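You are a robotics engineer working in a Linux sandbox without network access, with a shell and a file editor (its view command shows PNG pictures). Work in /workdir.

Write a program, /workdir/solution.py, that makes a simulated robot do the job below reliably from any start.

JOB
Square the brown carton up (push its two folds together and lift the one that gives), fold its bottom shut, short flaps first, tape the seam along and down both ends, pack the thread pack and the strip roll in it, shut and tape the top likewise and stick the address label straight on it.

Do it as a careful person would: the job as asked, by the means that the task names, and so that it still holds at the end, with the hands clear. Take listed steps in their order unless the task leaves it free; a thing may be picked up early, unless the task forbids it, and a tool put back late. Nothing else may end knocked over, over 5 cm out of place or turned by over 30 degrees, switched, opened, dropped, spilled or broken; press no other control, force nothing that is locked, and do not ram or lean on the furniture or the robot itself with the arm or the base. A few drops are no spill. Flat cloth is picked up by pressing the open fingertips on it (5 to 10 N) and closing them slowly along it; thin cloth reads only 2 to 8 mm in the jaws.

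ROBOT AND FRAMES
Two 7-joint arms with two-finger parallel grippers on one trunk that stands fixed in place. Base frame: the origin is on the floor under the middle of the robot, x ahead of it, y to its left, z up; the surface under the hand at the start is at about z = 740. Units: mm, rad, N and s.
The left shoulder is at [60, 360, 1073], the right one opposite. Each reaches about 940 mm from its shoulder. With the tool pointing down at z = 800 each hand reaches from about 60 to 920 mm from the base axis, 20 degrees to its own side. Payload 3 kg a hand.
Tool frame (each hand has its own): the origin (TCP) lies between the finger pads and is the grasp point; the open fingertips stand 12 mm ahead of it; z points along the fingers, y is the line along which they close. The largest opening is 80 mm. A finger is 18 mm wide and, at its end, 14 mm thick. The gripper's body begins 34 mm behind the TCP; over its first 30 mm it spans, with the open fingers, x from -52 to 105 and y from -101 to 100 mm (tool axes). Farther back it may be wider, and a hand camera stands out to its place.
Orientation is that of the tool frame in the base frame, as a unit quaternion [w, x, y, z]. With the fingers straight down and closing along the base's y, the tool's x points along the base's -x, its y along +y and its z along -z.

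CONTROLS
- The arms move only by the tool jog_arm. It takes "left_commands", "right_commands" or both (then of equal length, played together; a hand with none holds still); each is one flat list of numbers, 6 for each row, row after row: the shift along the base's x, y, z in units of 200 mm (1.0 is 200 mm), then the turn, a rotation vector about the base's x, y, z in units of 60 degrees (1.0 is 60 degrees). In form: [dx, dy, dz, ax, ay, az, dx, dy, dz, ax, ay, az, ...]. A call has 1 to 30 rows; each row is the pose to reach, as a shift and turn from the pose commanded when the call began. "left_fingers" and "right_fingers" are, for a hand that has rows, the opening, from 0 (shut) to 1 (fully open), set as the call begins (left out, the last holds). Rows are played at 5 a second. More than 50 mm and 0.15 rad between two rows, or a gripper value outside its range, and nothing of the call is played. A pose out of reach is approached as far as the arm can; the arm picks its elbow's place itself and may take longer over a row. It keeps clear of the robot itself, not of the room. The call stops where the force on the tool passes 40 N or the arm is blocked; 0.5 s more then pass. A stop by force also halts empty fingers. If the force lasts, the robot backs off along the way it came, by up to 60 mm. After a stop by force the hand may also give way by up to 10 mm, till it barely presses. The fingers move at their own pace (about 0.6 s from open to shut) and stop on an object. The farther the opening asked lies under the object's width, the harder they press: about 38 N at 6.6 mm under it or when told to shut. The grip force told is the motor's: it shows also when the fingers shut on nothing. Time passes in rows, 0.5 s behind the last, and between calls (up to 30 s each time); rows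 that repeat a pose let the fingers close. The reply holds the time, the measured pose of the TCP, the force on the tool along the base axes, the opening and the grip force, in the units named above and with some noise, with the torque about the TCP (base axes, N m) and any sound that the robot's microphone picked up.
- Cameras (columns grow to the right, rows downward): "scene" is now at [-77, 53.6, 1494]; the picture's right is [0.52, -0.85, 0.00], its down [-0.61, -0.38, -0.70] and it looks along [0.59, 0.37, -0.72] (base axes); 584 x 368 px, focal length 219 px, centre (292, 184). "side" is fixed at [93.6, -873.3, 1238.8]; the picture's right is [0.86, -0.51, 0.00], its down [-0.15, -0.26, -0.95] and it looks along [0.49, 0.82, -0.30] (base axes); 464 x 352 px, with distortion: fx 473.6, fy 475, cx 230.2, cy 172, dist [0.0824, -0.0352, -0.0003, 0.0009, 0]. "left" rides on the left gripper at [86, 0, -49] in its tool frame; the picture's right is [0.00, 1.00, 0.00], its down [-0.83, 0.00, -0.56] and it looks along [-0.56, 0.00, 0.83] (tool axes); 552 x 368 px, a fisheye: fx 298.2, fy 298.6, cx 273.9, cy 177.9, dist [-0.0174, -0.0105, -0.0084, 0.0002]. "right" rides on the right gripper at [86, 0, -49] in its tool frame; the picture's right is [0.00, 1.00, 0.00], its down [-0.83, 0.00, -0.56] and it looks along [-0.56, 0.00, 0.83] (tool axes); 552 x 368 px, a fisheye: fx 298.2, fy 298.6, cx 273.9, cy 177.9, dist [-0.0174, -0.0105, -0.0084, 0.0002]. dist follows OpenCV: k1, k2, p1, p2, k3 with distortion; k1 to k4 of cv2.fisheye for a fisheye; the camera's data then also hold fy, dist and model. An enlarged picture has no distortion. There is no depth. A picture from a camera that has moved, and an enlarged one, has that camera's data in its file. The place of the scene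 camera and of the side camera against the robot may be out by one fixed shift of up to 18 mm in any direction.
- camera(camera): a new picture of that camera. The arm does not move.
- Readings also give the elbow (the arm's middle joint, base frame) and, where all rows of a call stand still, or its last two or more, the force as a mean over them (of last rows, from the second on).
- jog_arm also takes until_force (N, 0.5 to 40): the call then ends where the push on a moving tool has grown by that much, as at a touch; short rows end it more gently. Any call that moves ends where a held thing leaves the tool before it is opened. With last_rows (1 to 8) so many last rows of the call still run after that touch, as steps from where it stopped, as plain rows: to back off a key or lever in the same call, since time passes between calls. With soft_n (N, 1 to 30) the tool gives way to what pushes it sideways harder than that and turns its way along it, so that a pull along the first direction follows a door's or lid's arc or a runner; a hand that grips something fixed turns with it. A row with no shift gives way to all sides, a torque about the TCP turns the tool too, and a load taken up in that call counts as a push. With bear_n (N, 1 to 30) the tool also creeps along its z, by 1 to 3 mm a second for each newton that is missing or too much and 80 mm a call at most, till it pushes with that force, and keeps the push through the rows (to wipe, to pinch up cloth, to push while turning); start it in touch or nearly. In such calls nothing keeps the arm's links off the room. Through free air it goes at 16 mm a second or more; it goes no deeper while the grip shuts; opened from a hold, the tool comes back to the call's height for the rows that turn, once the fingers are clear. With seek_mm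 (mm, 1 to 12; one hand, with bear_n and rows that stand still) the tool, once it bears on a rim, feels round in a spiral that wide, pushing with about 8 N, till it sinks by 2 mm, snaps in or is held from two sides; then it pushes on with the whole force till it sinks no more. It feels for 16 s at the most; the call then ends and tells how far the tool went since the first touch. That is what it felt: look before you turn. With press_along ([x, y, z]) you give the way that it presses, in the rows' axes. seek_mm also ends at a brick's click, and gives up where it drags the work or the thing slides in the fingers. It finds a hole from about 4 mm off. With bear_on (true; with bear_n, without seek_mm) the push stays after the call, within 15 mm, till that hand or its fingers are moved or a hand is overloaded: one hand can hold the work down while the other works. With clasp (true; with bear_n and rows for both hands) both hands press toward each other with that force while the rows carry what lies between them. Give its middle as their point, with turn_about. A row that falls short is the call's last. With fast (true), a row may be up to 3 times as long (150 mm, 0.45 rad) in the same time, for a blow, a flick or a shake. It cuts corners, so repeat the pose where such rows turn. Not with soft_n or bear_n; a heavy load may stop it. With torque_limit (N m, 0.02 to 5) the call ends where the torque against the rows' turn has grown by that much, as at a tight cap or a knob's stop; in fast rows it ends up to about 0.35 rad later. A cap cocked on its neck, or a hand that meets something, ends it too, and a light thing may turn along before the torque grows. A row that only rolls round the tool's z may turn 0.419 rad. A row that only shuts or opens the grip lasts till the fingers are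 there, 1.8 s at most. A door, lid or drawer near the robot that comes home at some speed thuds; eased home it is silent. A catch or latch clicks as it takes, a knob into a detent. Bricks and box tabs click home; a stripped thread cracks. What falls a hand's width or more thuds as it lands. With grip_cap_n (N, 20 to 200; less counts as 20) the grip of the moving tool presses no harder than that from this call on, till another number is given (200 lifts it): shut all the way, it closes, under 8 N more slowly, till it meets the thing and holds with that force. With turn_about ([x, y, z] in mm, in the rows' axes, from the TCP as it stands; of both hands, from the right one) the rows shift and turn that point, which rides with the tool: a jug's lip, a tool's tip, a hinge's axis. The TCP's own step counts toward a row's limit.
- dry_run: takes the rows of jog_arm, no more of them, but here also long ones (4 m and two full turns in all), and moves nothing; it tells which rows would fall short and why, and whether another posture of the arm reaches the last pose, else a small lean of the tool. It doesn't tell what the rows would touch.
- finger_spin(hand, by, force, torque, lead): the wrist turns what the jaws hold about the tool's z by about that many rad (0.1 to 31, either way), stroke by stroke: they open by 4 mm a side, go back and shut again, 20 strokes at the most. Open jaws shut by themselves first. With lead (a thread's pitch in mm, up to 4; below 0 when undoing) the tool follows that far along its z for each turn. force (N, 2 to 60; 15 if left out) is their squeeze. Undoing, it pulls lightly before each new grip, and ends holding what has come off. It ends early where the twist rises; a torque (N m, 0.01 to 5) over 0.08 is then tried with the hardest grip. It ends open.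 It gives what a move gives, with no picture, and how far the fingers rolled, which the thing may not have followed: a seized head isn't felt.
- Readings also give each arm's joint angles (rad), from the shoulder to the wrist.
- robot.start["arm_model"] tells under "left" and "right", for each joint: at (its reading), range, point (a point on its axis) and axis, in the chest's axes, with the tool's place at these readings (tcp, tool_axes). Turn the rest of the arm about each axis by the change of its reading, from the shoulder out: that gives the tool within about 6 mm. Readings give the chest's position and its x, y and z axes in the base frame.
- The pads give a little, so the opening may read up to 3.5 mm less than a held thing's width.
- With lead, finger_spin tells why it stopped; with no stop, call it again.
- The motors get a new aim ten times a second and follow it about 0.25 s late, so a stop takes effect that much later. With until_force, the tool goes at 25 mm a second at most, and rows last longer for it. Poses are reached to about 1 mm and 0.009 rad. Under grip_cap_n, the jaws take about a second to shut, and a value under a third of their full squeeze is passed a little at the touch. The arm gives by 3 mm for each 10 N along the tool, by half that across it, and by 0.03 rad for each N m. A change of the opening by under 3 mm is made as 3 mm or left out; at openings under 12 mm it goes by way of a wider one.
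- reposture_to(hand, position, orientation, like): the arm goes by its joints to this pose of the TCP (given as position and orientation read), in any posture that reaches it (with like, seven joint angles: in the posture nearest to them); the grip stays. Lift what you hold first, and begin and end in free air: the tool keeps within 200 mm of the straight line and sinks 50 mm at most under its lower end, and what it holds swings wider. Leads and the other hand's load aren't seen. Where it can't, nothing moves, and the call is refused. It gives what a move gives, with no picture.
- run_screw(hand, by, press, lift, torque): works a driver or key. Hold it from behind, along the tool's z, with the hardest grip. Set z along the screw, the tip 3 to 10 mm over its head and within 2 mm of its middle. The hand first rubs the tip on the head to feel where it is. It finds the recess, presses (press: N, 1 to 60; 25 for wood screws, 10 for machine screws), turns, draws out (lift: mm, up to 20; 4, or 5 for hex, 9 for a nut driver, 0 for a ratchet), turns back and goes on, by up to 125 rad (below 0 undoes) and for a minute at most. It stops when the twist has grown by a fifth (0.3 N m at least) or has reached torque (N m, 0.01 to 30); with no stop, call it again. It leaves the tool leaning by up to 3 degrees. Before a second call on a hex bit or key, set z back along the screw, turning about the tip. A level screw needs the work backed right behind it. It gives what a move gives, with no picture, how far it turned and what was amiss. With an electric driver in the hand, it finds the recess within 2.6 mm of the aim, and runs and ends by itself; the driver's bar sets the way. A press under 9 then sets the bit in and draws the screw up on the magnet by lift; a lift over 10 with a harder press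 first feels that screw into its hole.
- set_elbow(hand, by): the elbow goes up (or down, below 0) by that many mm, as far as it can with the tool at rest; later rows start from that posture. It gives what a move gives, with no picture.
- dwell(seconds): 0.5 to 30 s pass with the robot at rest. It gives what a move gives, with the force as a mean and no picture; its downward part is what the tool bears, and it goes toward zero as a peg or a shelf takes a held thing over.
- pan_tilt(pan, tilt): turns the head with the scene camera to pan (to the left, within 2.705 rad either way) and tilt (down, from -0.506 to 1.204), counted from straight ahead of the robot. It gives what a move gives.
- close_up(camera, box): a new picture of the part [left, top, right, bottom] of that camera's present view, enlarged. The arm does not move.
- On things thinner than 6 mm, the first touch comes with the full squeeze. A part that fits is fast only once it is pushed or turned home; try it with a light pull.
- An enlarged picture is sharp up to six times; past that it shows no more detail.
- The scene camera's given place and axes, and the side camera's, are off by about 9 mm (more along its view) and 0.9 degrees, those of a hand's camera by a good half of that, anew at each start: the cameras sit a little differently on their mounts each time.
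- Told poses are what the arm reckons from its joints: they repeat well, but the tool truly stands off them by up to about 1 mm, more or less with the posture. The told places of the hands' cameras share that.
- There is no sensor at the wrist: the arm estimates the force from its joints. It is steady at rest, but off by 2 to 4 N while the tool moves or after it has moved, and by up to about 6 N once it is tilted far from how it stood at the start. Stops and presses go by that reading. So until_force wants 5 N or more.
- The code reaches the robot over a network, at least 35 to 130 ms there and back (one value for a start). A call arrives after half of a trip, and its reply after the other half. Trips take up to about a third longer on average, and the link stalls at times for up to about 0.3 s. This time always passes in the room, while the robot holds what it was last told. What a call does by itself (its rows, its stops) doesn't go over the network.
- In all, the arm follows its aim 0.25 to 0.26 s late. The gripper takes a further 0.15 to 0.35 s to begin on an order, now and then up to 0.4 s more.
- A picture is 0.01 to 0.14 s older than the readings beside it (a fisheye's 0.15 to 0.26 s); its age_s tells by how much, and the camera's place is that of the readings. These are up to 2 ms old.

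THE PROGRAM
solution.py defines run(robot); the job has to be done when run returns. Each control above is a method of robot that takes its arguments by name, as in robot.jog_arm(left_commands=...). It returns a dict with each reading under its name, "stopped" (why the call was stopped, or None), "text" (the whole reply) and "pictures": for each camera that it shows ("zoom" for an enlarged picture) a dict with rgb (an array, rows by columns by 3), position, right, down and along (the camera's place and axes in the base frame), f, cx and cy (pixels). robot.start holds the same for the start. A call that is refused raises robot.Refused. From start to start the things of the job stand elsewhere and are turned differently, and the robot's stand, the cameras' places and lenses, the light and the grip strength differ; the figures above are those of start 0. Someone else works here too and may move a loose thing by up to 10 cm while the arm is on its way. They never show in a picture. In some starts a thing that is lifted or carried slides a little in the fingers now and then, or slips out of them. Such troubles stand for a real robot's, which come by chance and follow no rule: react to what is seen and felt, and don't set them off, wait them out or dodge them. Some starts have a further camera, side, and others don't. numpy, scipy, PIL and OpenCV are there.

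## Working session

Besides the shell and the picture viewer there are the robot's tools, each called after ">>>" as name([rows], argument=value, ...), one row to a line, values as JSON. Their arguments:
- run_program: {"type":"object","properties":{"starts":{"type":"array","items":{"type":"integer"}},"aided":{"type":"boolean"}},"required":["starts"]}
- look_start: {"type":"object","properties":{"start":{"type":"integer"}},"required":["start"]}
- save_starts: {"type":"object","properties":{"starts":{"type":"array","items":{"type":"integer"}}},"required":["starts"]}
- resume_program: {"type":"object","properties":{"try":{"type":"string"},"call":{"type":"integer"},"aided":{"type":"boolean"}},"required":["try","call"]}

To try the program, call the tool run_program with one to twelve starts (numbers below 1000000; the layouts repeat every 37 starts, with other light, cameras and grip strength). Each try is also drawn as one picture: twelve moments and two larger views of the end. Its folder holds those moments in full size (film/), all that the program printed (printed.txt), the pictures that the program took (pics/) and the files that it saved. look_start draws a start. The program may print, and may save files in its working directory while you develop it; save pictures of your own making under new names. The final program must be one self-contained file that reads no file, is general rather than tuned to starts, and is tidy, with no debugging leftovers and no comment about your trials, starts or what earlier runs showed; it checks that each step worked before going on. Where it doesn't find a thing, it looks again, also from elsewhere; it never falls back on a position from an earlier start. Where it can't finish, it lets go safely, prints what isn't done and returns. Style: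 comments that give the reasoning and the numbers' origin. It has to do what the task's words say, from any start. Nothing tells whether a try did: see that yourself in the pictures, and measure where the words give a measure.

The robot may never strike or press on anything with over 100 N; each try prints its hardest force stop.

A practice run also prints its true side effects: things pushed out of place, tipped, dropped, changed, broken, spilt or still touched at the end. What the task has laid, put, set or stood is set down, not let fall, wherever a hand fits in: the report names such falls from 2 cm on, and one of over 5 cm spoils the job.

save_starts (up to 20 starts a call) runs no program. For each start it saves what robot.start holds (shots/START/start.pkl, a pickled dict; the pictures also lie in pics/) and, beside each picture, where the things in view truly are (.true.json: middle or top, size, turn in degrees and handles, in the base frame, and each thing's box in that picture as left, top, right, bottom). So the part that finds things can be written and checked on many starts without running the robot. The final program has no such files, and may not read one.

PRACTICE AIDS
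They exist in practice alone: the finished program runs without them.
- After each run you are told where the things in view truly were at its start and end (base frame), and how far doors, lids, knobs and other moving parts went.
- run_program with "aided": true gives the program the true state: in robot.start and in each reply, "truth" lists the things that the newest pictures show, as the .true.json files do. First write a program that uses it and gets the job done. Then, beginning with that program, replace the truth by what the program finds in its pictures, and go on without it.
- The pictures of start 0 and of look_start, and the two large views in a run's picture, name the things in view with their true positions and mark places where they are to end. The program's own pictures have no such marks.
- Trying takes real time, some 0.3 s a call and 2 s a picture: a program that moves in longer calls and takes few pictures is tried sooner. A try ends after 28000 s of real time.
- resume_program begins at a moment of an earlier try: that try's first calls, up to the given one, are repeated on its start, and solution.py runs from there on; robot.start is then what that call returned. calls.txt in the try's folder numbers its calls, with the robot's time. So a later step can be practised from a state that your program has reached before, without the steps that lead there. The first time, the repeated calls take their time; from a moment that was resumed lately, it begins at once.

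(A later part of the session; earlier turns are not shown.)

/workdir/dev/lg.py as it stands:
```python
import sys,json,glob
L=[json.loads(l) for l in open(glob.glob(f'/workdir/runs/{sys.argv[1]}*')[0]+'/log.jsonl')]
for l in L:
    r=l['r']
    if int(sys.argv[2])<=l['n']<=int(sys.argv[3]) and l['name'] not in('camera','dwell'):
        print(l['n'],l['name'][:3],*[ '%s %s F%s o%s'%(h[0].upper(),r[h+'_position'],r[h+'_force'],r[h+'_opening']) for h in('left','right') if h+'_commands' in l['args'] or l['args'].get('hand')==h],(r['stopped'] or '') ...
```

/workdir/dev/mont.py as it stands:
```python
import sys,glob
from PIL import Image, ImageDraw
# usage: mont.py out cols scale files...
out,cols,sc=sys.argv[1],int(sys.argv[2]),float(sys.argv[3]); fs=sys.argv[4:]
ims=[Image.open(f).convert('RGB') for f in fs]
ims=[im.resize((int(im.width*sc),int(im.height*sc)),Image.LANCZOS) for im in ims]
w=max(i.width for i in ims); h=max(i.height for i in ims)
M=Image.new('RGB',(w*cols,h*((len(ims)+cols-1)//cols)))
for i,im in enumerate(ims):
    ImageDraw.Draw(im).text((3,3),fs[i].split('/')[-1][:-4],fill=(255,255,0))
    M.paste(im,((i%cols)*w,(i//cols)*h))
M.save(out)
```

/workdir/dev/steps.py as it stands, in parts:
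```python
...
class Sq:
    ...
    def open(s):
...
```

View /workdir/runs/127_start3019/film.png

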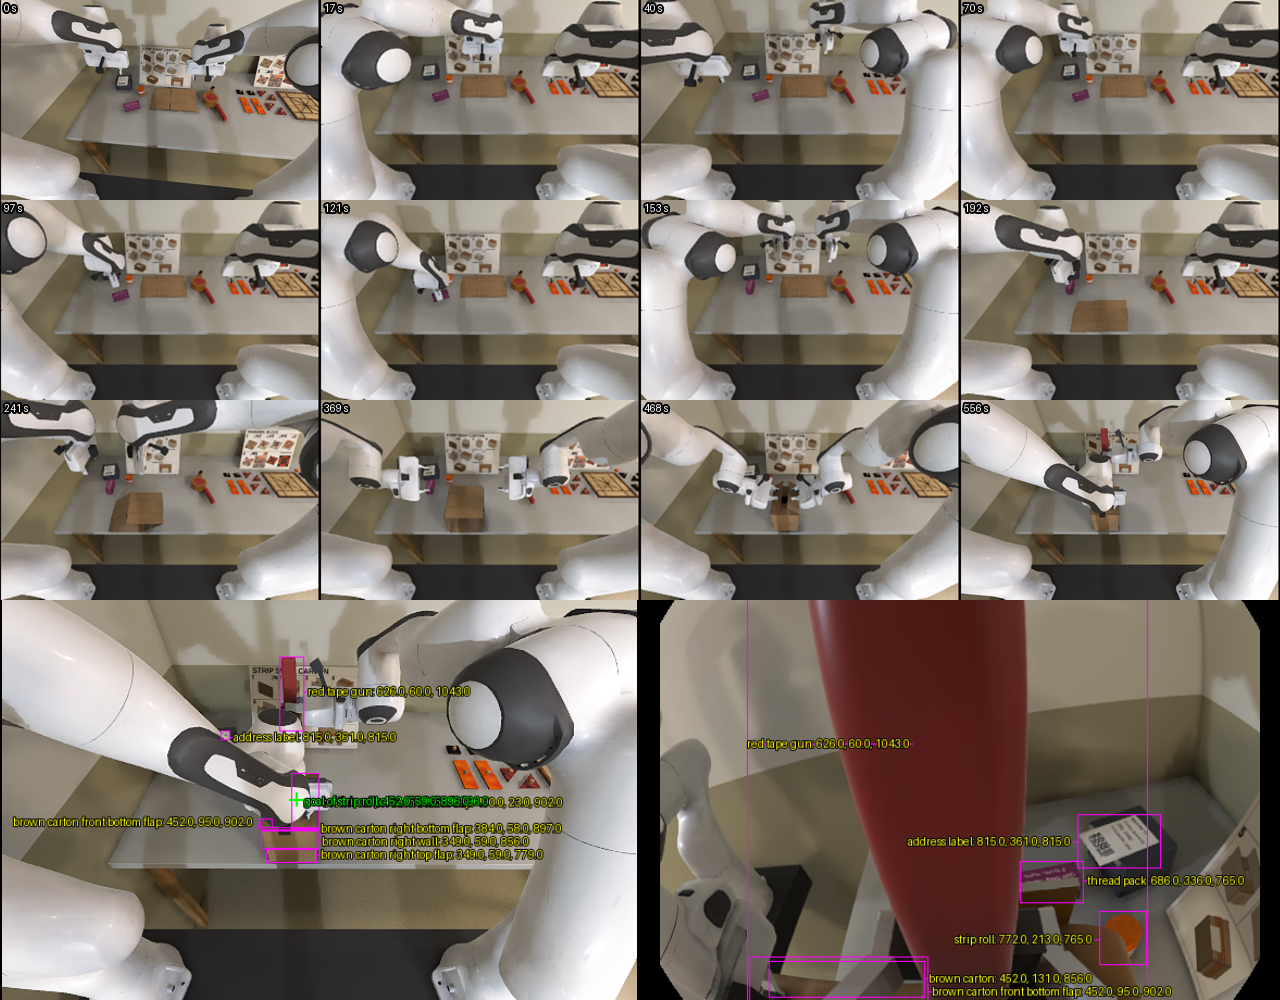

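```bash
cd /workdir && for d in runs/120_* runs/118_*; do echo "== $d"; grep -E "seat|roll \((92|75|112.0, -42, -22)" $d/printed.txt | sed 's/np.float64//' | cut -c1-130; done | head -230
```

```text
== runs/120_start1003
  #274 seat [ 0.1  0.3 -0.   0.5] 0.98 
  #280 seat [-0.1 -0.1 -0.   0.6] 1.00 
  #283 roll (112.0, -42, -22) [-4.  -1.5  2.3] shift 4.0 L 172.0 [ 4.6  1.2 -4.9] -0.93 22.0 1 
  #284 roll (112.0, -42, -22) [-1.5 -1.9  1.8] shift 0.1 L 172.0 [ 6.8  2.5 -4.6] -1.02 22.0 1 
  #285 roll (112.0, -42, -22) [ 0.6 -1.8  0.8] shift -1.4 L 172.0 [ 6.5  1.5 -4. ] -1.08 22.4 1 
  #288 roll (92, 18, -15) [-1.5 -0.1  0.2] shift -0.8 L 172.0 [ 0.9  0.  -4.7] -0.17 22.0 1 
  #289 roll (75, 12, -15) [-0.   1.3  2.6] shift -0.8 L 172.0 [2.3 1.8 5.8] 0.3 22.0 2 
  #515 seat [ 0.  -0.9  0.2  0.8] 1.00 
  #521 seat [ 0.  -0.2 -0.   0.3] 1.00 
  #524 roll (112.0, -42, -22) [-2.7 -1.3  3. ] shift 4.0 L 172.0 [ 4.   3.3 -4. ] -0.72 22.0 1 
  #525 roll (112.0, -42, -22) [-0.5 -1.4  2.6] shift 1.3 L 172.0 [ 5.9  2.4 -5.1] -0.96 22.0 1 
  #528 roll (92, 18, -15) [-0.2 -0.3  0.4] shift 0.8 L 172.0 [ 1.2  1.4 -4.5] -0.37 22.0 1 
  #529 roll (75, 12, -15) [1.7 0.1 2.2] shift 0.8 L 172.0 [0.4 2.2 4.8] 0.18 22.0 3 
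== runs/120_start1004
  #261 seat [-0.7 -0.   0.8  1.9] 1.00 
  #267 seat [-0.6  0.3  0.3  1.5] 1.00 
  #270 roll (112.0, -42, -22) [-4.7  0.7  2.5] shift 4.0 L 172.0 [-0.9  3.5 -5.7] -0.08 22.1 0 
  #271 roll (112.0, -42, -22) [-0.1 -0.5  1.6] shift -0.7 L 172.0 [ 4.6  2.2 -5.1] -0.63 22.1 1 
  #274 roll (92, 18, -15) [ 0.2 -0.7 -0.2] shift -0.8 L 172.0 [-1.8  4.1 -5.4] 0.16 22.1 1 
  #275 roll (75, 12, -15) [2.  0.1 2.2] shift -0.8 L 172.0 [0.2 2.5 5.1] 0.77 22.1 3 
  #530 seat [-0.2 -0.3  0.4  1.8] 1.00 
  #536 seat [-0.3 -0.3  0.4  1.4] 1.00 
  #620 seat [-0.4 -0.1  0.3  1.7] 1.00 
  #626 seat [-0.5 -0.3  0.4  1.9] 1.00 
  #629 roll (112.0, -42, -22) [-3.7 -1.   2.4] shift 4.0 L 172.0 [ 2.8  2.3 -5.5] -0.38 22.1 1 
  #630 roll (112.0, -42, -22) [-0.2 -1.4  1.8] shift 0.3 L 172.0 [ 4.9  3.3 -6.5] -0.7 22.1 1 
  #633 roll (92, 18, -15) [ 0.6 -0.4 -0.4] shift 0.1 L 172.0 [-1.   2.2 -5.8] 0.16 22.1 1 
  #634 roll (75, 12, -15) [1.4 0.2 2. ] shift 0.1 L 172.0 [0.  3.3 3.4] 0.7 22.1 3 
== runs/120_start1007
  #266 seat [-0.9  0.4  0.3  0.9] 0.98 
  #272 seat [-0.8  0.4  0.3  0.9] 1.00 
  #275 roll (112.0, -42, -22) [-5.8  0.2  3. ] shift 4.0 L 172.0 [ 3.6  0.4 -3.5] -0.47 22.1 1 
  #276 roll (112.0, -42, -22) [-2.3 -0.4  1.9] shift -1.9 L 172.0 [ 6.1  0.  -2.9] -0.88 22.1 1 
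  #277 roll (112.0, -42, -22) [-1.3 -0.8  0.9] shift -4.2 L 172.0 [ 7.3 -1.1 -2.9] -0.75 22.4 1 
  #278 roll (112.0, -42, -22) [-0.7 -0.8  1.1] shift -5.5 L 172.0 [ 8.1  1.  -3.5] -0.87 22.4 1 
  #281 roll (92, 18, -15) [-0.  -0.6 -0.4] shift -6.2 L 172.0 [ 1.7  0.5 -3.7] -0.14 22.1 1 
  #282 roll (75, 12, -15) [ 1.7 -0.3  2.3] shift -6.2 L 172.0 [2.2 0.5 5.4] 0.49 22.1 2 
  #481 seat [-0.4  0.2  0.2  1. ] 0.97 
  #487 seat [-0.6 -0.2  0.3  0.8] 1.00 
  #490 roll (112.0, -42, -22) [-5.1 -0.6  2.7] shift 4.0 L 172.0 [ 4.3  1.  -4.5] -0.56 22.1 1 
  #491 roll (112.0, -42, -22) [-2.  -1.   2.1] shift -1.1 L 172.0 [ 6.9  0.2 -3.2] -0.92 22.1 1 
  #492 roll (112.0, -42, -22) [-1.1 -1.2  1.6] shift -3.1 L 172.0 [ 6.5  0.9 -3. ] -0.96 22.4 1 
  #493 roll (112.0, -42, -22) [-1.1 -1.2  1. ] shift -4.3 L 172.0 [ 5.2  0.  -3.9] -0.97 22.4 1 
  #494 roll (112.0, -42, -22) [-0.2 -1.   1. ] shift -5.4 L 172.0 [ 5.6  0.2 -3.8] -1.03 22.4 1 
  #497 roll (92, 18, -15) [-1.  -0.5  0.3] shift -5.6 L 172.0 [ 2.4  0.8 -5.1] -0.14 22.1 1 
  #498 roll (75, 12, -15) [0.5 0.2 2.5] shift -5.6 L 172.0 [3.  0.1 5.8] 0.4 22.1 2 
== runs/120_start1017
  #261 seat [-0.7  2.2 -0.  -0.2] 1.00 
  #267 seat [-0.7  2.4 -0.  -0.4] 1.00 
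  #270 roll (112.0, -42, -22) [-4.8 -0.   2.8] shift 4.0 L 172.0 [ 2.2  0.6 -2.7] -0.32 22.0 1 
  #271 roll (112.0, -42, -22) [-1.5 -0.7  0.8] shift -0.8 L 172.0 [ 2.4  0.7 -3.1] -0.54 22.4 1 
  #272 roll (112.0, -42, -22) [-0.7 -0.2 -0.1] shift -2.3 L 172.0 [ 1.9 -0.5 -3. ] -0.49 22.5 1 
  #275 roll (92, 18, -15) [-0.1 -0.5 -0.1] shift -3.0 L 172.0 [-0.7  0.6 -4.1] 0.08 22.0 1 
  #276 roll (75, 12, -15) [-5.  -0.   4.1] shift -3.0 L 172.0 [0.5 1.3 4.5] 0.58 22.8 2 
  #516 seat [-0.5  2.1  0.4 -0.3] 1.00 
  #522 seat [-0.7  2.5 -0.  -0.7] 1.00 
  #525 roll (112.0, -42, -22) [-4.8  0.1  2.2] shift 4.0 L 172.0 [ 2.1 -0.4 -2.8] -0.19 22.0 0 
  #526 roll (112.0, -42, -22) [-2.  -0.4  1.7] shift -0.8 L 172.0 [ 2.7 -0.7 -3.1] -0.47 22.4 1 
  #527 roll (112.0, -42, -22) [-0.2 -0.7  0.5] shift -2.8 L 172.0 [ 3.3 -0.4 -3.2] -0.51 22.6 1 
  #530 roll (92, 18, -15) [-0.9 -0.7  0.2] shift -3.0 L 172.0 [-1.5 -0.1 -4. ] 0.08 22.0 1 
  #531 roll (75, 12, -15) [-1.4  0.6  2.5] shift -3.0 L 172.0 [0.5 0.7 4.5] 0.62 22.5 2 
== runs/120_start1020
  #295 seat [-0.6  0.4  0.2  1.1] 0.89 
  #301 seat [-1.   0.2 -0.2  1. ] 0.98 
  #304 roll (112.0, -42, -22) [-4.5 -1.   2.2] shift 4.0 L 172.0 [-0.4  0.1 -4.2] -0.02 22.0 1 
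  #305 roll (112.0, -42, -22) [-1.8 -1.1  2.2] shift -0.5 L 172.0 [ 1.8 -0.5 -4.3] -0.31 22.3 1 
  #306 roll (112.0, -42, -22) [-1.7 -1.1  1.3] shift -2.3 L 172.0 [ 1.5 -0.9 -5.1] -0.38 22.3 1 
  #307 roll (112.0, -42, -22) [ 1.3 -1.2  0.3] shift -4.0 L 172.0 [ 1.8 -0.8 -4.9] -0.33 22.6 1 
  #308 roll (112.0, -42, -22) [ 0.1 -1.2  0.3] shift -2.7 L 172.0 [ 0.9 -0.9 -5.7] -0.29 22.6 1 
  #311 roll (92, 18, -15) [-0.1 -0.1  0.1] shift -2.6 L 172.0 [-2.3 -1.1 -7.4] 0.41 22.0 1 
  #312 roll (75, 12, -15) [1.  0.3 1.7] shift -2.6 L 172.0 [-2.9  0.   1.5] 0.84 22.3 2 
  #541 seat [-0.6  0.8 -0.   1.3] 0.98 
  #547 seat [-0.8  0.6 -0.1  0.9] 0.98 
  #550 roll (112.0, -42, -22) [-4.3 -0.4  2.8] shift 4.0 L 172.0 [-1.3 -1.6 -3.7] 0.14 22.0 0 
  #551 roll (112.0, -42, -22) [-1.9 -1.1  1.1] shift -0.3 L 172.0 [ 0.3 -2.  -4.4] -0.15 22.3 1 
  #552 roll (112.0, -42, -22) [-1.8 -0.8  0.5] shift -2.2 L 172.0 [ 0.1 -2.5 -4.3] -0.05 22.3 1 
  #553 roll (112.0, -42, -22) [ 1.  -0.6 -0.4] shift -4.0 L 172.0 [ 0.2 -2.1 -4.6] -0.13 22.6 1 
  #554 roll (112.0, -42, -22) [ 0.2 -0.6 -0.6] shift -3.0 L 172.0 [-0.9 -1.8 -4.5] -0.06 22.6 1 
  #557 roll (92, 18, -15) [-1.   0.   0.8] shift -2.8 L 172.0 [-3.5 -0.9 -4.3] 0.47 22.0 1 
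  #558 roll (75, 12, -15) [1.2 0.2 2.1] shift -2.8 L 172.0 [-2.3  0.7  6.2] 0.97 22.3 2 
== runs/120_start1023
  #286 seat [-1.2 -0.1 -0.1  0.6] 0.93 
  #292 seat [-1.1  0.3 -0.   0.6] 0.93 
  #295 roll (112.0, -42, -22) [-4.4 -0.4  2.6] shift 4.0 L 172.0 [ 5.  -0.3 -2.5] -0.11 22.0 1 
  #296 roll (112.0, -42, -22) [-1.7  0.   1.8] shift -0.4 L 172.0 [ 8.2 -0.3 -2.5] -0.4 22.0 1 
  #297 roll (112.0, -42, -22) [-1.4 -0.4  2. ] shift -2.0 L 172.0 [ 8.7 -0.1 -2.9] -0.31 22.0 1 
  #298 roll (112.0, -42, -22) [ 0.6 -0.3  0.2] shift -3.5 L 172.0 [ 9.1  0.5 -3. ] -0.42 22.4 1 
  #301 roll (92, 18, -15) [-0.4 -1.2  0. ] shift -2.9 L 172.0 [ 3.2  0.1 -3.3] 0.27 22.0 1 
  #302 roll (75, 12, -15) [1.  1.1 2.6] shift -2.9 L 172.0 [5.6 0.4 6.8] 0.87 22.0 2 
== runs/120_start2000
  #349 seat [-0.2  1.3  0.   1.4] 0.98 
  #355 seat [-0.2  1.2  0.2  1.5] 0.98 
  #358 roll (112.0, -42, -22) [-4.9 -0.1  2.5] shift 4.0 L 172.0 [ 0.8  1.  -3. ] -0.63 22.0 0 
  #359 roll (112.0, -42, -22) [-1.  -0.7  0.4] shift -0.9 L 172.0 [ 4.  -0.5 -4.1] -0.88 22.3 1 
  #362 roll (92, 18, -15) [-0.8  0.1  0.1] shift -1.8 L 172.0 [-0.5  0.4 -5. ] -0.12 22.0 1 
  #363 roll (75, 12, -15) [-0.2  0.4  2.5] shift -1.8 L 172.0 [ 1.1 -0.8  5.8] 0.43 22.3 2 
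  #559 seat [-0.3  1.1  0.7  1.9] 1.00 
  #565 seat [-0.2  0.8  0.2  1.4] 1.00 
  #568 roll (112.0, -42, -22) [-4.9 -1.8  3.1] shift 4.0 L 172.0 [ 1.5  0.4 -5.6] -0.55 22.0 1 
  #569 roll (112.0, -42, -22) [-0.8 -1.5  1.9] shift -0.9 L 172.0 [ 2.3  0.  -4.8] -0.78 22.3 1 
  #572 roll (92, 18, -15) [-0.3 -0.5  0.3] shift -1.6 L 172.0 [-0.5 -0.2 -4.6] -0.18 22.0 1 
  #573 roll (75, 12, -15) [1.7 1.3 1.9] shift -1.6 L 172.0 [ 0.2 -0.5  4.7] 0.48 22.1 2 
== runs/120_start2001
  #259 seat [-1.5  0.2  0.3  0.8] 0.80 
  #265 seat [-1.4  0.5  0.3  0.6] 0.81 
  #268 roll (112.0, -42, -22) [-4.  -0.1  2. ] shift 4.0 L 172.0 [ 3.7  0.  -2.4] -0.31 22.0 1 
  #269 roll (112.0, -42, -22) [-0.2 -0.6  1.9] shift -0.0 L 172.0 [ 5.9 -0.4 -2.4] -0.79 22.0 1 
  #272 roll (92, 18, -15) [ 0.4 -0.6 -0. ] shift -0.3 L 172.0 [ 3.3 -0.9 -4. ] -0.1 22.0 1 
  #273 roll (75, 12, -15) [1.3 0.5 3.3] shift -0.3 L 172.0 [ 3.9 -1.2  9. ] 0.61 22.0 3 
  #471 seat [-0.8 -0.3  0.1  0.8] 0.77 
  #477 seat [-1.  -0.1  0.2  0.4] 0.76 
  #480 roll (112.0, -42, -22) [-2.2 -1.4  2.2] shift 4.0 L 172.0 [ 5.1 -0.5 -3.2] -0.6 22.0 1 
  #481 roll (112.0, -42, -22) [-0.5 -1.6  1.6] shift 1.8 L 172.0 [ 6.  -1.4 -5. ] -0.89 22.0 1 
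  #484 roll (92, 18, -15) [-1.  -0.7 -0. ] shift 1.2 L 172.0 [ 2.8 -0.3 -4.9] 0.01 22.0 1 
  #485 roll (75, 12, -15) [1.1 0.6 2.9] shift 1.2 L 172.0 [4.3 0.8 7.7] 0.64 22.0 3 
== runs/120_start2008
  #229 seat [-0.8  1.2 -0.3 -1.2] 0.92 
  #235 seat [-0.9  1.3 -0.3 -1.3] 0.96 
  #238 roll (112.0, -42, -22) [-3.8  0.2  2.7] shift 4.0 L 172.0 [ 2.2 -0.4 -0.9] -0.46 22.1 0 
  #239 roll (112.0, -42, -22) [-0.4 -0.1  2.2] shift 0.2 L 172.0 [ 4.8 -0.4 -0.7] -0.77 22.1 1 
  #242 roll (92, 18, -15) [-0.1 -0.5  0.3] shift -0.2 L 172.0 [ 1.   0.1 -1.6] 0.02 22.1 1 
  #243 roll (75, 12, -15) [ 2.9 -0.2  2. ] shift -0.2 L 172.0 [1.3 0.  8.8] 0.64 22.1 3 
  #439 seat [-0.8  0.4 -0.3 -1.3] 0.94 
  #445 seat [-0.9  0.7 -0.2 -1.5] 1.00 
  #618 seat [-0.8  0.6 -0.3 -1.7] 0.92 
  #624 seat [-0.9  0.9 -0.3 -1.7] 1.00 
  #627 roll (112.0, -42, -22) [-3.9 -0.2  2.1] shift 4.0 L 172.0 [3.3 0.6 0.2] -0.41 22.1 1 
  #628 roll (112.0, -42, -22) [-0.3 -0.4  1.3] shift 0.1 L 172.0 [ 6.7  0.6 -0.5] -0.88 22.1 1 
  #631 roll (92, 18, -15) [-1.   0.1  0.4] shift -0.3 L 172.0 [ 0.4  1.  -2. ] -0.06 22.1 1 
  #632 roll (75, 12, -15) [1.9 0.1 1.5] shift -0.3 L 172.0 [0.9 0.5 8.8] 0.57 22.1 3 
== runs/120_start2011
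  #284 seat [-0.4  0.3  0.3  0.5] 0.95 
  #290 seat [-0.6  0.1  0.4  0.4] 0.97 
  #293 roll (112.0, -42, -22) [-4.8 -0.6  2.5] shift 4.0 L 172.0 [ 3.5 -1.1 -2.1] -0.57 22.0 1 
  #294 roll (112.0, -42, -22) [-1.8 -0.6  1. ] shift -0.8 L 172.0 [ 5.4 -0.7 -2.4] -0.7 22.3 1 
  #295 roll (112.0, -42, -22) [ 1.  -0.6 -1. ] shift -2.6 L 172.0 [ 4.9 -0.9 -2.6] -0.71 22.6 1 
  #296 roll (112.0, -42, -22) [-0.2 -0.7 -0.4] shift -1.5 L 172.0 [ 4.4 -0.9 -3.1] -0.68 22.6 1 
  #299 roll (92, 18, -15) [-0.3 -0.7  0.4] shift -1.7 L 172.0 [-0.3 -2.2 -2.6] -0.19 22.0 2 
  #300 roll (75, 12, -15) [-4.4 -0.2  3.7] shift -1.7 L 172.0 [ 2.  -1.5  5.4] 0.46 22.8 3 
  #496 seat [-0.2  0.5  0.4  0.6] 1.00 
  #502 seat [-0.3  0.5  0.3  0.5] 1.00 
  #505 roll (112.0, -42, -22) [-3.9 -0.7  2.4] shift 4.0 L 172.0 [ 3.2 -1.9 -2.5] -0.36 22.0 0 
  #506 roll (112.0, -42, -22) [-2.7 -0.5  2.3] shift 0.1 L 172.0 [ 5.9 -1.5 -2.6] -0.93 22.3 1 
  #507 roll (112.0, -42, -22) [ 0.6 -0.5  0.5] shift -2.6 L 172.0 [ 6.4 -1.6 -2.3] -0.94 22.6 1 
  #510 roll (92, 18, -15) [-0.   0.2  0.1] shift -2.0 L 172.0 [-0.3 -2.1 -2.6] -0.21 22.0 1 
  #511 roll (75, 12, -15) [-2.1  0.4  2.9] shift -2.0 L 172.0 [ 1.2 -2.5  4.9] 0.27 22.6 2 
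== runs/120_start2016
  #334 seat [-1.3  1.   0.7 -1.1] 0.97 
  #340 seat [-1.2  1.3  0.2 -1.3] 0.97 
  #343 roll (112.0, -42, -22) [-5.9  0.7  3.2] shift 4.0 L 172.0 [-2.3 -1.8 -5.1] -0.13 21.8 0 
  #344 roll (112.0, -42, -22) [-0.9  0.1  1.2] shift -1.9 L 172.0 [ 5.8 -1.3 -3.5] -0.64 22.2 1 
  #347 roll (92, 18, -15) [-0.9 -0.6  0.6] shift -2.8 L 172.0 [-2.3 -2.1 -6.2] -0.01 21.8 1 
  #348 roll (75, 12, -15) [-0.4 -0.1  2.9] shift -2.8 L 172.0 [ 0.2 -2.2  5.1] 0.59 22.2 2 
  #573 seat [-0.9  1.1  0.1 -2. ] 1.00 
  #579 seat [-1.1  0.9  0.2 -0.9] 1.00 
  #582 roll (112.0, -42, -22) [-5.4 -0.1  3.3] shift 4.0 L 172.0 [-1.4 -1.7 -4.5] -0.2 21.8 0 
  #583 roll (112.0, -42, -22) [-0.9 -1.2  1.3] shift -1.4 L 172.0 [ 1.3 -1.  -4.2] -0.62 22.2 1 
  #586 roll (92, 18, -15) [-0.7  0.4  0.8] shift -2.3 L 172.0 [-1.9 -3.5 -4.4] -0.02 21.8 1 
  #587 roll (75, 12, -15) [0.  0.4 2.7] shift -2.3 L 172.0 [-0.7 -0.5  6.2] 0.68 22.2 2 
== runs/120_start2024
  #300 seat [-0.7  1.   0.2  1. ] 0.98 
  #306 seat [-0.9  1.9  0.3  1.1] 0.98 
  #309 roll (112.0, -42, -22) [-4.7 -0.8  2.5] shift 4.0 L 172.0 [ 4.3  2.7 -2.8] -0.41 21.9 0 
  #310 roll (112.0, -42, -22) [-0.8 -1.2  0.1] shift -0.7 L 172.0 [ 6.2  1.3 -1.6] -0.69 22.4 1 
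  #313 roll (92, 18, -15) [-1.  -0.8  0.5] shift -1.5 L 172.0 [ 2.1  2.6 -4. ] -0.15 21.9 1 
  #314 roll (75, 12, -15) [-4.4  1.2  3.9] shift -1.5 L 172.0 [3.6 3.3 6.1] 0.35 22.7 2 
  #512 seat [-0.1  2.   0.2  1.1] 1.00 
  #518 seat [-0.2  2.3  0.2  1.1] 1.00 
  #521 roll (112.0, -42, -22) [-4.2 -0.9  2.9] shift 4.0 L 172.0 [ 4.3  0.8 -2.9] -0.38 21.9 0 
  #522 roll (112.0, -42, -22) [-0.6 -1.3 -0.4] shift -0.2 L 172.0 [ 4.8  1.1 -2.6] -0.76 22.4 0 
  #525 roll (92, 18, -15) [-1.  -0.2  0.3] shift -0.8 L 172.0 [ 0.5  0.9 -4.8] -0.06 21.9 1 
  #526 roll (75, 12, -15) [-4.6  0.6  3.8] shift -0.8 L 172.0 [1.6 3.8 6.3] 0.36 22.7 2 
  #593 seat [-0.2  2.1  0.7  2.1] 1.00 
  #599 seat [-0.1  2.3  0.3  1.2] 1.00 
  #602 roll (112.0, -42, -22) [-3.9 -0.6  3.4] shift 4.0 L 172.0 [ 3.4  2.1 -3.8] -0.58 21.9 0 
  #603 roll (112.0, -42, -22) [-2.5 -1.2  3. ] shift 0.0 L 172.0 [ 4.8  1.4 -3. ] -0.71 22.1 1 
  #604 roll (112.0, -42, -22) [ 2.  -1.3 -1.6] shift -2.5 L 172.0 [ 4.8  2.4 -3.7] -0.69 22.7 1 
  #605 roll (112.0, -42, -22) [ 0.  -1.  -0.6] shift -0.5 L 172.0 [ 4.5  2.  -2.9] -0.49 22.7 1 
  #608 roll (92, 18, -15) [-0.4 -0.3  0.2] shift -0.5 L 172.0 [ 1.7 -0.6 -4.3] -0.16 21.9 1 
  #609 roll (75, 12, -15) [-3.4  0.7  3.7] shift -0.5 L 172.0 [3.8 1.7 4.4] 0.33 22.7 2 
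== runs/118_start1999
  #285 seat [-1.9 -0.4 -0.3 -0.8] 0.96 
  #291 seat [-1.9 -0.2 -0.3 -1. ] 0.97 
  #294 roll (112.0, -42, -22) [-4.1 -0.9  2.5] shift 4.0 L 172.0 [ 4.7 -0.6 -4.2] -0.04 22.0 1 
  #295 roll (112.0, -42, -22) [-0.8 -1.6  2. ] shift -0.1 L 172.0 [ 8.2 -0.1 -4. ] -0.44 22.0 1 
  #298 roll (92, 18, -15) [-0.2 -1.2  0.1] shift -0.9 L 172.0 [ 3.2 -1.  -4.8] 0.23 22.0 1 
  #299 roll (75, 12, -15) [2.5 1.  2.5] shift -0.9 L 172.0 [ 4.9 -1.5  4.3] 0.82 22.0 3 
  #496 seat [-1.4  0.7  0.2 -0.7] 1.00 
  #502 seat [-1.5  0.5 -0.2 -0.9] 1.00 
  #505 roll (112.0, -42, -22) [-3.7 -0.9  2.5] shift 4.0 L 172.0 [ 5.4 -0.8 -4.4] 0.03 22.0 1 
  #506 roll (112.0, -42, -22) [-0.9 -1.4  1.5] shift 0.3 L 172.0 [ 8.9 -0.7 -5.2] -0.39 22.0 1 
  #509 roll (92, 18, -15) [-0.  -0.1  0. ] shift -0.6 L 172.0 [ 3.2 -1.  -5.4] 0.21 22.0 1 
  #510 roll (75, 12, -15) [1.7 0.1 1.3] shift -0.6 L 172.0 [ 3.8 -1.5  3.9] 0.7 22.0 3 
== runs/118_start2001
  #259 seat [-1.3 -0.1  0.2 -0.6] 0.76 
  #265 seat [-1.4  0.1  0.2 -0.8] 0.81 
  #268 roll (112.0, -42, -22) [-3.8 -0.3  2.5] shift 4.0 L 172.0 [ 4.4  0.1 -3.7] -0.43 22.0 1 
  #269 roll (112.0, -42, -22) [-0.3 -0.9  1.9] shift 0.2 L 172.0 [ 9.4  0.9 -3.5] -0.91 22.0 1 
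== runs/118_start2004
  #232 seat [-1.1 -1.   1.1  2. ] 0.90 
  #238 seat [-1.3 -0.9  1.2  2.2] 0.94 
  #241 roll (112.0, -42, -22) [-4.4 -0.6  3.1] shift 4.0 L 172.0 [ 3.9  1.9 -8.4] -0.69 22.1 1 
  #242 roll (112.0, -42, -22) [-2.8 -1.2  2. ] shift -0.4 L 172.0 [ 5.3  1.6 -8. ] -0.89 22.3 1 
  #243 roll (112.0, -42, -22) [-0.2 -1.2  1.1] shift -3.2 L 172.0 [ 4.5  1.4 -8.9] -0.99 22.6 1 
  #246 roll (92, 18, -15) [-0.7 -0.3  0.5] shift -3.3 L 172.0 [ 0.6  1.7 -6.9] -0.19 22.1 1 
  #247 roll (75, 12, -15) [1.1 0.6 2.6] shift -3.3 L 172.0 [1.2 3.2 1.4] 0.4 22.2 2 
  #445 seat [-1.1 -0.3  1.6  2. ] 0.92 
  #451 seat [-1.2 -0.5  1.1  2.1] 0.92 
  #454 roll (112.0, -42, -22) [-3.4 -0.2  2.3] shift 4.0 L 172.0 [ 1.1  1.1 -8.7] -0.55 22.1 1 
  #455 roll (112.0, -42, -22) [-1.4 -0.2  2. ] shift 0.6 L 172.0 [ 3.2  2.2 -8.3] -0.86 22.1 1 
  #456 roll (112.0, -42, -22) [-0.9 -0.5  2.4] shift -0.8 L 172.0 [ 4.1  1.6 -8.4] -0.88 22.2 1 
  #459 roll (92, 18, -15) [-0.2 -0.   0.5] shift -1.7 L 172.0 [-1.1  0.6 -7.6] -0.34 22.1 1 
  #460 roll (75, 12, -15) [2.3 0.8 1.5] shift -1.7 L 172.0 [1.4 2.  2.7] 0.26 22.1 2 
== runs/118_start2005
  #296 seat [-0.2 -0.1  0.5  1.9] 0.94 
  #302 seat [-0.8 -0.   0.   1.1] 0.94 
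  #305 roll (112.0, -42, -22) [-4.8 -0.4  2.9] shift 4.0 L 172.0 [  2.7   0.8 -11.3] -0.3 22.0 0 
  #306 roll (112.0, -42, -22) [-0.8 -0.6  1.6] shift -0.8 L 172.0 [  6.9   1.3 -10.5] -0.89 22.0 1 
  #309 roll (92, 18, -15) [-0.1 -0.2  0.1] shift -1.6 L 172.0 [  0.5   1.5 -10.9] 0.02 22.0 1 
  #310 roll (75, 12, -15) [ 2.1 -0.4  1.4] shift -1.6 L 172.0 [ 2.8  0.8 -1.6] 0.51 22.0 2 
  #549 seat [-0.3  0.6  0.1  1.4] 0.94 
  #555 seat [-0.5  0.2  0.1  1.2] 0.94 
  #558 roll (112.0, -42, -22) [-4.6 -0.7  2.5] shift 4.0 L 172.0 [  3.6   1.4 -10.7] -0.46 22.0 1 
  #559 roll (112.0, -42, -22) [-0.8 -1.1  0.3] shift -0.6 L 172.0 [  7.2   1.4 -10.2] -0.96 22.3 1 
  #562 roll (92, 18, -15) [-0.8 -0.1  0.1] shift -1.4 L 172.0 [  1.4   1.9 -11.2] -0.1 22.0 1 
  #563 roll (75, 12, -15) [2.3 0.3 0.6] shift -1.4 L 172.0 [ 1.8  1.9 -3.5] 0.43 22.0 3 
== runs/118_start2007
  #229 seat [-0.5  0.7 -0.1 -0.2] 0.97 
  #235 seat [-0.5  0.3 -0.  -0.3] 1.00 
```

```bash
cd /workdir && sed -n 955,975p /tmp/src_bak_6/f_job.py; grep -n "GUN_READY" src/*.py | head -3; grep -n "def keeps" -A28 src/f_job.py
```

```text
        self.hold_shut(top, -67)
        # The push on a wall slowly levers a weak grip open, so more is asked towards the end of each wall.
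        creep = np.clip(2 * (29 - arms.now["right_grip_force"]), 2, 16)
        for attempt in range(3):
            seat = self.seat()
            roll((end + 21, 60, -15), step=40, turn=8)
            roll((end + 15, -deep, -15), (end + 7, -deep, -20), step=10, turn=4)
            lean_on((end, -deep, -22, (6 + attempt) * far))
            arms.heard = ""
            roll((end, -3 + 0.2 * creep, -22, (6 + attempt + creep) * far), step=7)
            roll((end, -3, -22, 3 * far), step=8)
            if "rip" in arms.heard:
                break
            roll((end + 15, -3, -15), (end + 21, 60, -15), step=10)
            shift += 2
        else:
            raise Trouble("the tape doesn't stick to the carton's end")
        # Round the edge without a push, and down well past the flaps' ends, which would catch the roller.
        roll((end + 2, 10, -22), (end - 2, 19, -20), (92, 18, -15), step=3)
        if abs(roll((89, 12, -15, 7 * on_top), (75, 12, -15, 7 * on_top), step=3)[0]) > 6:
src/f_job.py:10:GUN_READY = gun_pose(vec(100, -250, 980), -25)      # upright beside the work place
src/f_job.py:761:                    and self.keeps(RIGHT, lambda: arms.swing(RIGHT, GUN_READY, TAPING, at=self.bench))):
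src/f_job.py:898:        if not (self.carry(RIGHT, *off_carton, GUN_READY, at=self.bench) and self.carry(RIGHT, *sinking, step=30)):
305:    def keeps(self, hand, motion):
306-        """Moves with the held thing. False if it has slipped out."""
307-        arms, thing, trouble = self.arms, self.held[hand], None
308-        least = self.lie[thing].width - 6
309-        try:
310-            motion()
311-        except Trouble as stop:
312-            trouble = stop
313-        if trouble or arms.opening(hand) < least:
314-            # Empty fingers may have been halted, and each move is stopped till they have shut.
315-            arms.call("jog_arm", **{hand + "_commands": [0.0] * 6, hand + "_fingers": 0})
316-            arms.call("dwell", seconds=1.5)
317-        if arms.opening(hand) < least:
318-            del self.held[hand]
319-            self.fallen.add(thing)
320-            self.where[thing] = vec(*arms.pose(hand)[0][:2], 0)
321-        elif trouble:
322-            raise trouble
323-        return hand in self.held
324-
325-    def carry(self, hand, *poses, **options):
326-        return self.keeps(hand, lambda: self.arms.go(hand, *poses, **options))
327-
328-    def carry_over(self, hand, position, yaw):
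329-        return self.keeps(hand, lambda: self.arms.hover(hand, position, yaw))
330-
331-    def set_down(self, hand):
332-        """Lowers the held thing onto the table and lets go. False if it slipped out before."""
333-        arms, lie = self.arms, self.lie[self.held[hand]]
```

```bash
cd /workdir && ls runs/127_start3019 runs/127_start3019/film | head -80 | tr '\n' ' '; python3 - <<'E'
import json
for l in open('/workdir/runs/127_start3019/log.jsonl'):
    l=json.loads(l)
    if 292<=l['n']<=299:
        r=l['r']; print(l['n'], r['clock'], r['right_position'], r['right_force'], r['right_torque'], r['right_opening'], r['right_grip_force'], r['left_force'], [x for x in r['text'].split('\n') if x.startswith('heard')])
E
```

```text
runs/127_start3019: aims.pkl calls.txt film film.png fit_013.png fit_035.png fit_042.png fit_047.png fit_051.png fit_055.png fit_059.png fit_066.png fit_070.png fit_080.png fit_087.png fit_091.png fit_105.png fit_109.png fit_132.png fit_154.png fit_170.png fit_191.png fit_206.png fit_224.png fit_237.png fit_252.png fit_266.png fit_272.png fit_276.png fit_284.png fit_291.png log.jsonl pics printed.txt solution.py state_0.pkl state_1.pkl state_2.pkl state_3.pkl state_4.pkl state_5.pkl  runs/127_start3019/film: 00_0s.png 01_17s.png 02_40s.png 03_70s.png 04_97s.png 05_121s.png 06_153s.png 07_192s.png 08_241s.png 09_369s.png 10_468s.png 11_556s.png 292 540.5 [667.5, 61.4, 1010.1] [1.3, -0.9, -2.4] [-0.11, -0.08, -0.28] 22.1 45.0 [-3.0, 0.0, 18.3] []
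293 541.7 [664.8, 60.7, 1008.0] [3.6, 0.0, -3.0] [-0.16, -0.77, -0.41] 22.1 45.1 [-3.1, -0.1, 18.7] ['heard: rip']
294 542.8 [662.7, 60.1, 1008.6] [7.2, -1.3, -2.4] [-0.17, -1.22, -0.38] 22.1 44.6 [-3.4, 0.1, 18.7] []
295 544.8 [662.1, 59.5, 1047.6] [8.3, -1.2, -2.8] [-0.25, -1.2, -0.39] 22.1 45.1 [-3.7, 0.4, 19.0] ['heard: rip']
296 545.8 [661.5, 60.2, 1046.9] [4.5, -2.1, -3.5] [-0.06, -0.62, -0.43] 22.1 45.2 [-3.5, 0.4, 19.0] []
297 551.0 [627.1, 59.6, 1082.9] [12.6, 0.4, 6.6] [0.14, -1.16, -0.45] 22.1 44.7 [-3.6, -0.1, 18.8] ['heard: rip']
298 553.3 [613.5, 59.0, 1086.8] [18.0, -0.5, 27.9] [-0.17, -1.17, -0.32] 23.1 45.0 [-3.0, 0.1, 18.3] []
299 554.1 [613.5, 59.0, 1086.8] [18.0, -0.5, 27.8] [-0.19, -1.17, -0.32] 23.1 45.4 [-3.0, 0.1, 18.4] []
```

```bash
cd /workdir && python3 - <<'E'
import cv2, numpy as np
a=cv2.imread('runs/127_start3019/pics/334_right.png'); f=cv2.imread('runs/127_start3019/film.png')[600:1000,640:]
b=cv2.imread('runs/127_start3019/film/11_556s.png'); print(a.shape,f.shape,b.shape)
f=cv2.resize(f,(552,345)); f=np.pad(f,((0,23),(0,0),(0,0)))
c=cv2.imread('runs/127_start3019/pics/327_right.png')
cv2.imwrite('dev/m.png',np.vstack([np.hstack([c,a]),np.hstack([f,cv2.resize(b,(552,368))])]))
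E
grep -n "slid\|slip" runs/127_start3019/calls.txt | head
```

```text
(368, 552, 3) (400, 640, 3) (400, 640, 3)
```

View /workdir/dev/m.png

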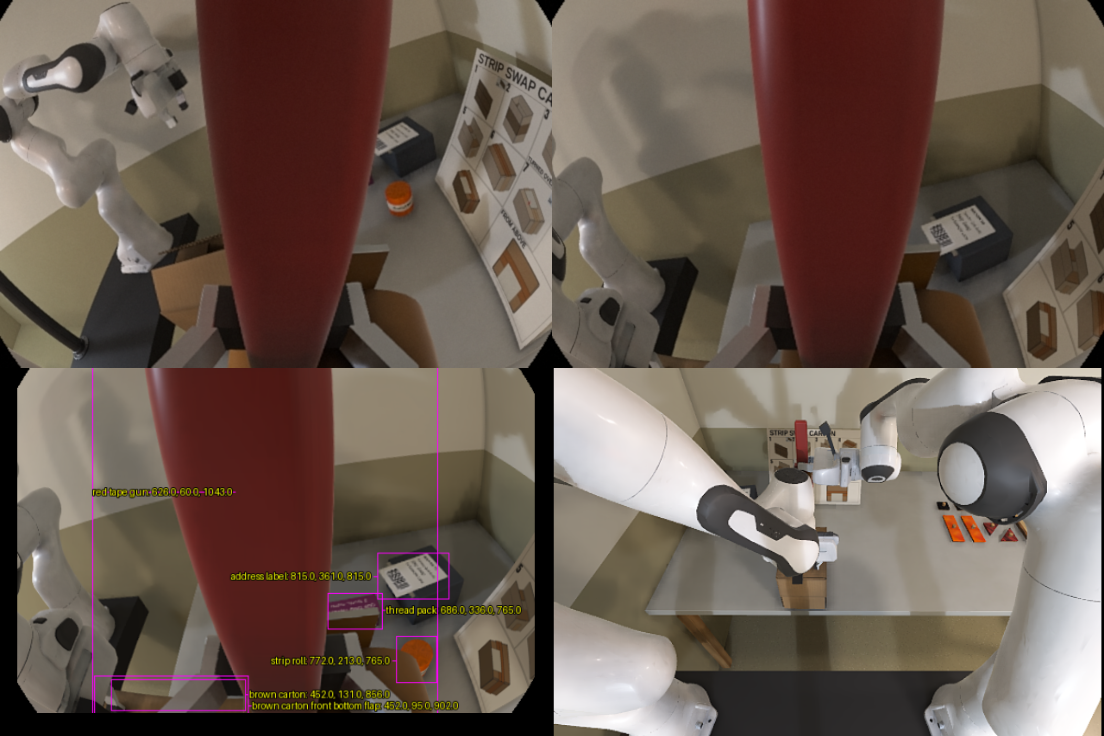

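```bash
cd /workdir && grep -v '^ *$' runs/127_start3013/printed.txt | cut -c1-200 | awk '/STEP 5/{f=1} f' | head -24; python3 dev/lg.py 127_start3013 262 363 | cut -c1-150 | awk 'NR<22 || NR>50'; python3 dev/mont.py dev/m.png 3 0.8 runs/127_start3013/fit_{298,316,329,333,351}.png runs/127_start3013/film/11*
```

```text
STEP 5 tape the bottom @ 246 t=462 ey 373
  #252 spot tape gun [ 627.  -334.8   10.8] lie0 tiltNone share 0.98 
  #256 spot tape gun [ 627.9 -334.5   10.8] lie0 tiltNone share 0.96 
  #264 seat [-1.1 -0.8  0.3 -0.5] 0.95 slid 0 
  #268 hold [-3.  -1.  22.3] 
  #269 roll (133.0, 60, -15) [-2.  -1.   0.7] shift 4.0 L 172.0 [-3.8 -1.3 -1.5] 0.02 22.0 0 
  #271 seat [-0.9 -1.1  0.1  0. ] 1.00 slid 0 
  #272 roll (119.0, -42, -20) [ 0.2 -0.5 -0.6] shift 4.0 L 172.0 [-3.6 -2.5 -1.2] 0.01 22.0 0 
  #273 roll (112.0, -42, -22) [-4.3 -0.9  2.6] shift 4.0 L 172.0 [-1.3 -1.5 -0.7] -0.33 22.0 0 
  #274 roll (112.0, -42, -22) [-0.9 -1.2  1.3] shift -0.3 L 172.0 [ 1.  -1.1 -1.2] -0.55 22.3 1 
  #275 roll (112.0, np.float64(-0.9200000000000004), -22) [-1.5 -1.2 -1.2] shift -1.1 L 172.0 [ 0.5 -1.6 -2.5] -0.65 23.8 1 
  #276 roll (112.0, -3, -22) [-2.3 -0.1  0.7] shift -1.1 L 172.0 [-2.3 -2.3 -1.1] -0.19 22.3 1 
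  #277 jog_arm stopped in row 18 (right hand): the held thing left the tool; the commanded pose is now the measured one
  #279 SLIP right [ 637.1   59.9 1075.2] [0. 1. 0.] after 43.2 s
  #293 measured [451.9  59.6  -0.7  90.   90.   65.6  60.6] 0.89 found [5.  2.2 0.3] 
  #298 spot fallen tape gun [ 825.1  139.9 -120. ] lie3 tiltNone share 0.89 
  #302 spot fallen tape gun [ 824.1  141.9 -120. ] lie3 tiltNone share 0.89 
  #316 spot fallen tape gun [ 710.6   62.8 -125. ] lie3 tiltNone share 0.89 
  #329 spot fallen tape gun [ 672.2 -177.8   60. ] lie6 tiltNone share 0.89 
  #333 spot fallen tape gun [797.2 -88.8 220. ] lie1 tiltNone share 0.89 
  #337 spot fallen tape gun [796.2 -89.8 220. ] lie1 tiltNone share 0.89 
  #351 spot fallen tape gun [ 582.9 -267.3  225. ] lie1 tiltNone share 0.89 
  REFUSED after #357 reposture_to right [500.0, -250.0, 1060.0] it found no way there; nothing moved
  #359 jog_arm right hand out of reach, approached as far as the arm can: row 7 (row 7: joint 2, 7 at its end (1 is at the shoulder); short by 3.0 mm and 0.07 rad)
262 rep R [656.6, -189.3, 1119.4] F[-4.5, -1.2, -0.2] o22.0 
265 rep L [384.8, 60.1, 1023.4] F[-1.2, -1.7, -1.4] o79.9 
266 jog L [385.2, 60.3, 968.4] F[-0.1, -2.9, -1.2] o69.8 
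267 jog L [385.8, 59.4, 924.4] F[0.0, -3.6, 9.2] o69.1 
268 jog L [385.8, 58.4, 916.3] F[-3.0, -1.0, 22.3] o68.4 
269 jog R [668.8, 58.2, 1120.3] F[-3.8, -1.3, -1.5] o22.0 
272 jog R [668.4, 59.2, 1010.5] F[-3.6, -2.5, -1.2] o22.0 
273 jog R [666.2, 58.7, 1007.5] F[-1.3, -1.5, -0.7] o22.0 
274 jog R [663.2, 58.3, 1007.7] F[1.0, -1.1, -1.2] o22.3 
275 jog R [658.8, 58.0, 1048.2] F[0.5, -1.6, -2.5] o23.8 
276 jog R [660.9, 59.7, 1046.1] F[-2.3, -2.3, -1.1] o22.3 
277 jog R [637.1, 59.9, 1075.2] F[-4.6, -1.2, 2.4] o0.0 stopped in row 18 (right hand): the held thing left the tool
278 jog R [637.1, 59.9, 1075.2] F[-4.5, -1.3, 2.5] o0.0 
280 jog L [385.8, 58.4, 942.7] F[-1.3, -0.3, -0.8] o69.8 
281 jog L [385.5, 58.9, 1002.9] F[0.9, -2.3, -0.6] o69.8 
282 rep L [493.1, 290.1, 1034.2] F[-1.1, -3.3, -1.0] o69.8 
283 rep L [399.7, 360.4, 1079.9] F[0.1, -1.4, 1.5] o69.8 
284 rep L [399.9, 360.3, 1079.8] F[0.1, -1.3, 1.4] o69.8 
285 rep R [400.2, -359.9, 1079.7] F[-0.1, 0.2, 0.0] o0.0 
286 jog L [400.2, 360.1, 1102.2] F[0.0, -1.5, -1.3] o69.8 R [400.2, -359.9, 1101.8] F[-0.2, -0.5, -0.7] o0.0 
287 rep L [452.0, 213.8, 1201.7] F[-1.4, 0.0, -0.4] o69.8 
327 jog R [544.3, -361.0, 1110.3] F[-1.3, 0.6, -0.9] o79.9 
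330 rep R [672.9, -301.6, 1110.1] F[-1.7, 0.0, -0.9] o79.9 
331 jog R [672.2, -301.6, 1109.7] F[-1.2, -0.3, -1.3] o79.9 
334 rep R [781.5, -216.0, 1109.8] F[0.0, -0.8, -0.4] o79.9 
335 jog R [781.3, -216.1, 1109.9] F[-0.3, -0.6, -0.5] o79.9 
338 rep R [724.6, -117.0, 1019.9] F[-0.5, 1.2, 0.5] o79.9 
339 jog R [724.3, -117.7, 930.1] F[-2.1, 0.3, -0.3] o0.0 
340 jog R [724.5, -117.0, 863.8] F[0.0, -0.4, -0.1] o0.0 
341 jog R [724.2, -117.4, 810.8] F[-1.2, -0.1, 0.1] o0.0 stopped in row 16 (right hand): the force on the tool change
342 jog R [724.7, -117.3, 810.3] F[-3.6, -0.4, 5.4] o0.0 
343 jog R [654.7, -209.0, 810.4] F[2.8, 0.5, 5.9] o0.0 
344 jog R [501.4, -299.4, 810.4] F[1.5, 1.8, 5.8] o0.0 
345 jog R [501.4, -299.3, 810.3] F[1.4, 1.4, 6.0] o0.0 
346 rep L [400.0, 360.0, 1079.7] F[0.6, -2.6, -1.2] o79.9 
347 jog R [500.2, -300.4, 975.1] F[-1.0, -0.6, -1.2] o0.0 
348 rep R [571.4, -396.3, 1109.2] F[-0.7, 0.2, 0.1] o0.0 
349 jog R [571.9, -396.4, 1109.6] F[-0.7, 0.0, -0.1] o79.6 
352 rep R [642.8, -207.1, 959.8] F[-0.9, -1.1, 0.2] o79.6 
353 jog R [642.7, -206.9, 959.9] F[-0.7, -1.0, 0.3] o49.7 
354 jog R [643.0, -207.9, 759.2] F[-0.4, 0.6, 0.3] o49.7 
355 jog R [643.2, -207.6, 759.3] F[0.2, 0.0, 0.4] o22.0 
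356 jog R [585.3, -264.3, 959.1] F[-1.1, 1.1, -3.0] o22.0 
357 jog R [500.0, -250.1, 1060.4] F[-0.2, 0.3, -4.9] o22.0 
358 jog R [499.7, -249.1, 1059.6] F[-1.0, 0.3, -4.2] o22.0 
359 jog R [499.2, -243.0, 1047.9] F[-1.8, -0.8, -3.1] o22.0 
360 jog R [499.2, -243.0, 1047.4] F[-2.2, -1.0, -3.1] o22.0 
362 jog R [498.5, -241.2, 1021.3] F[-1.8, -0.7, 0.6] o22.0 Traceback (most recent call last):
  File "/workdir/dev/mont.py", line 5, in <module>
    ims=[Image.open(f).convert('RGB') for f in fs]
         ~~~~~~~~~~^^^
    fp = builtins.open(filename, "rb")
FileNotFoundError: [Errno 2] No such file or directory: 'runs/127_start3013/fit_298.png'
```

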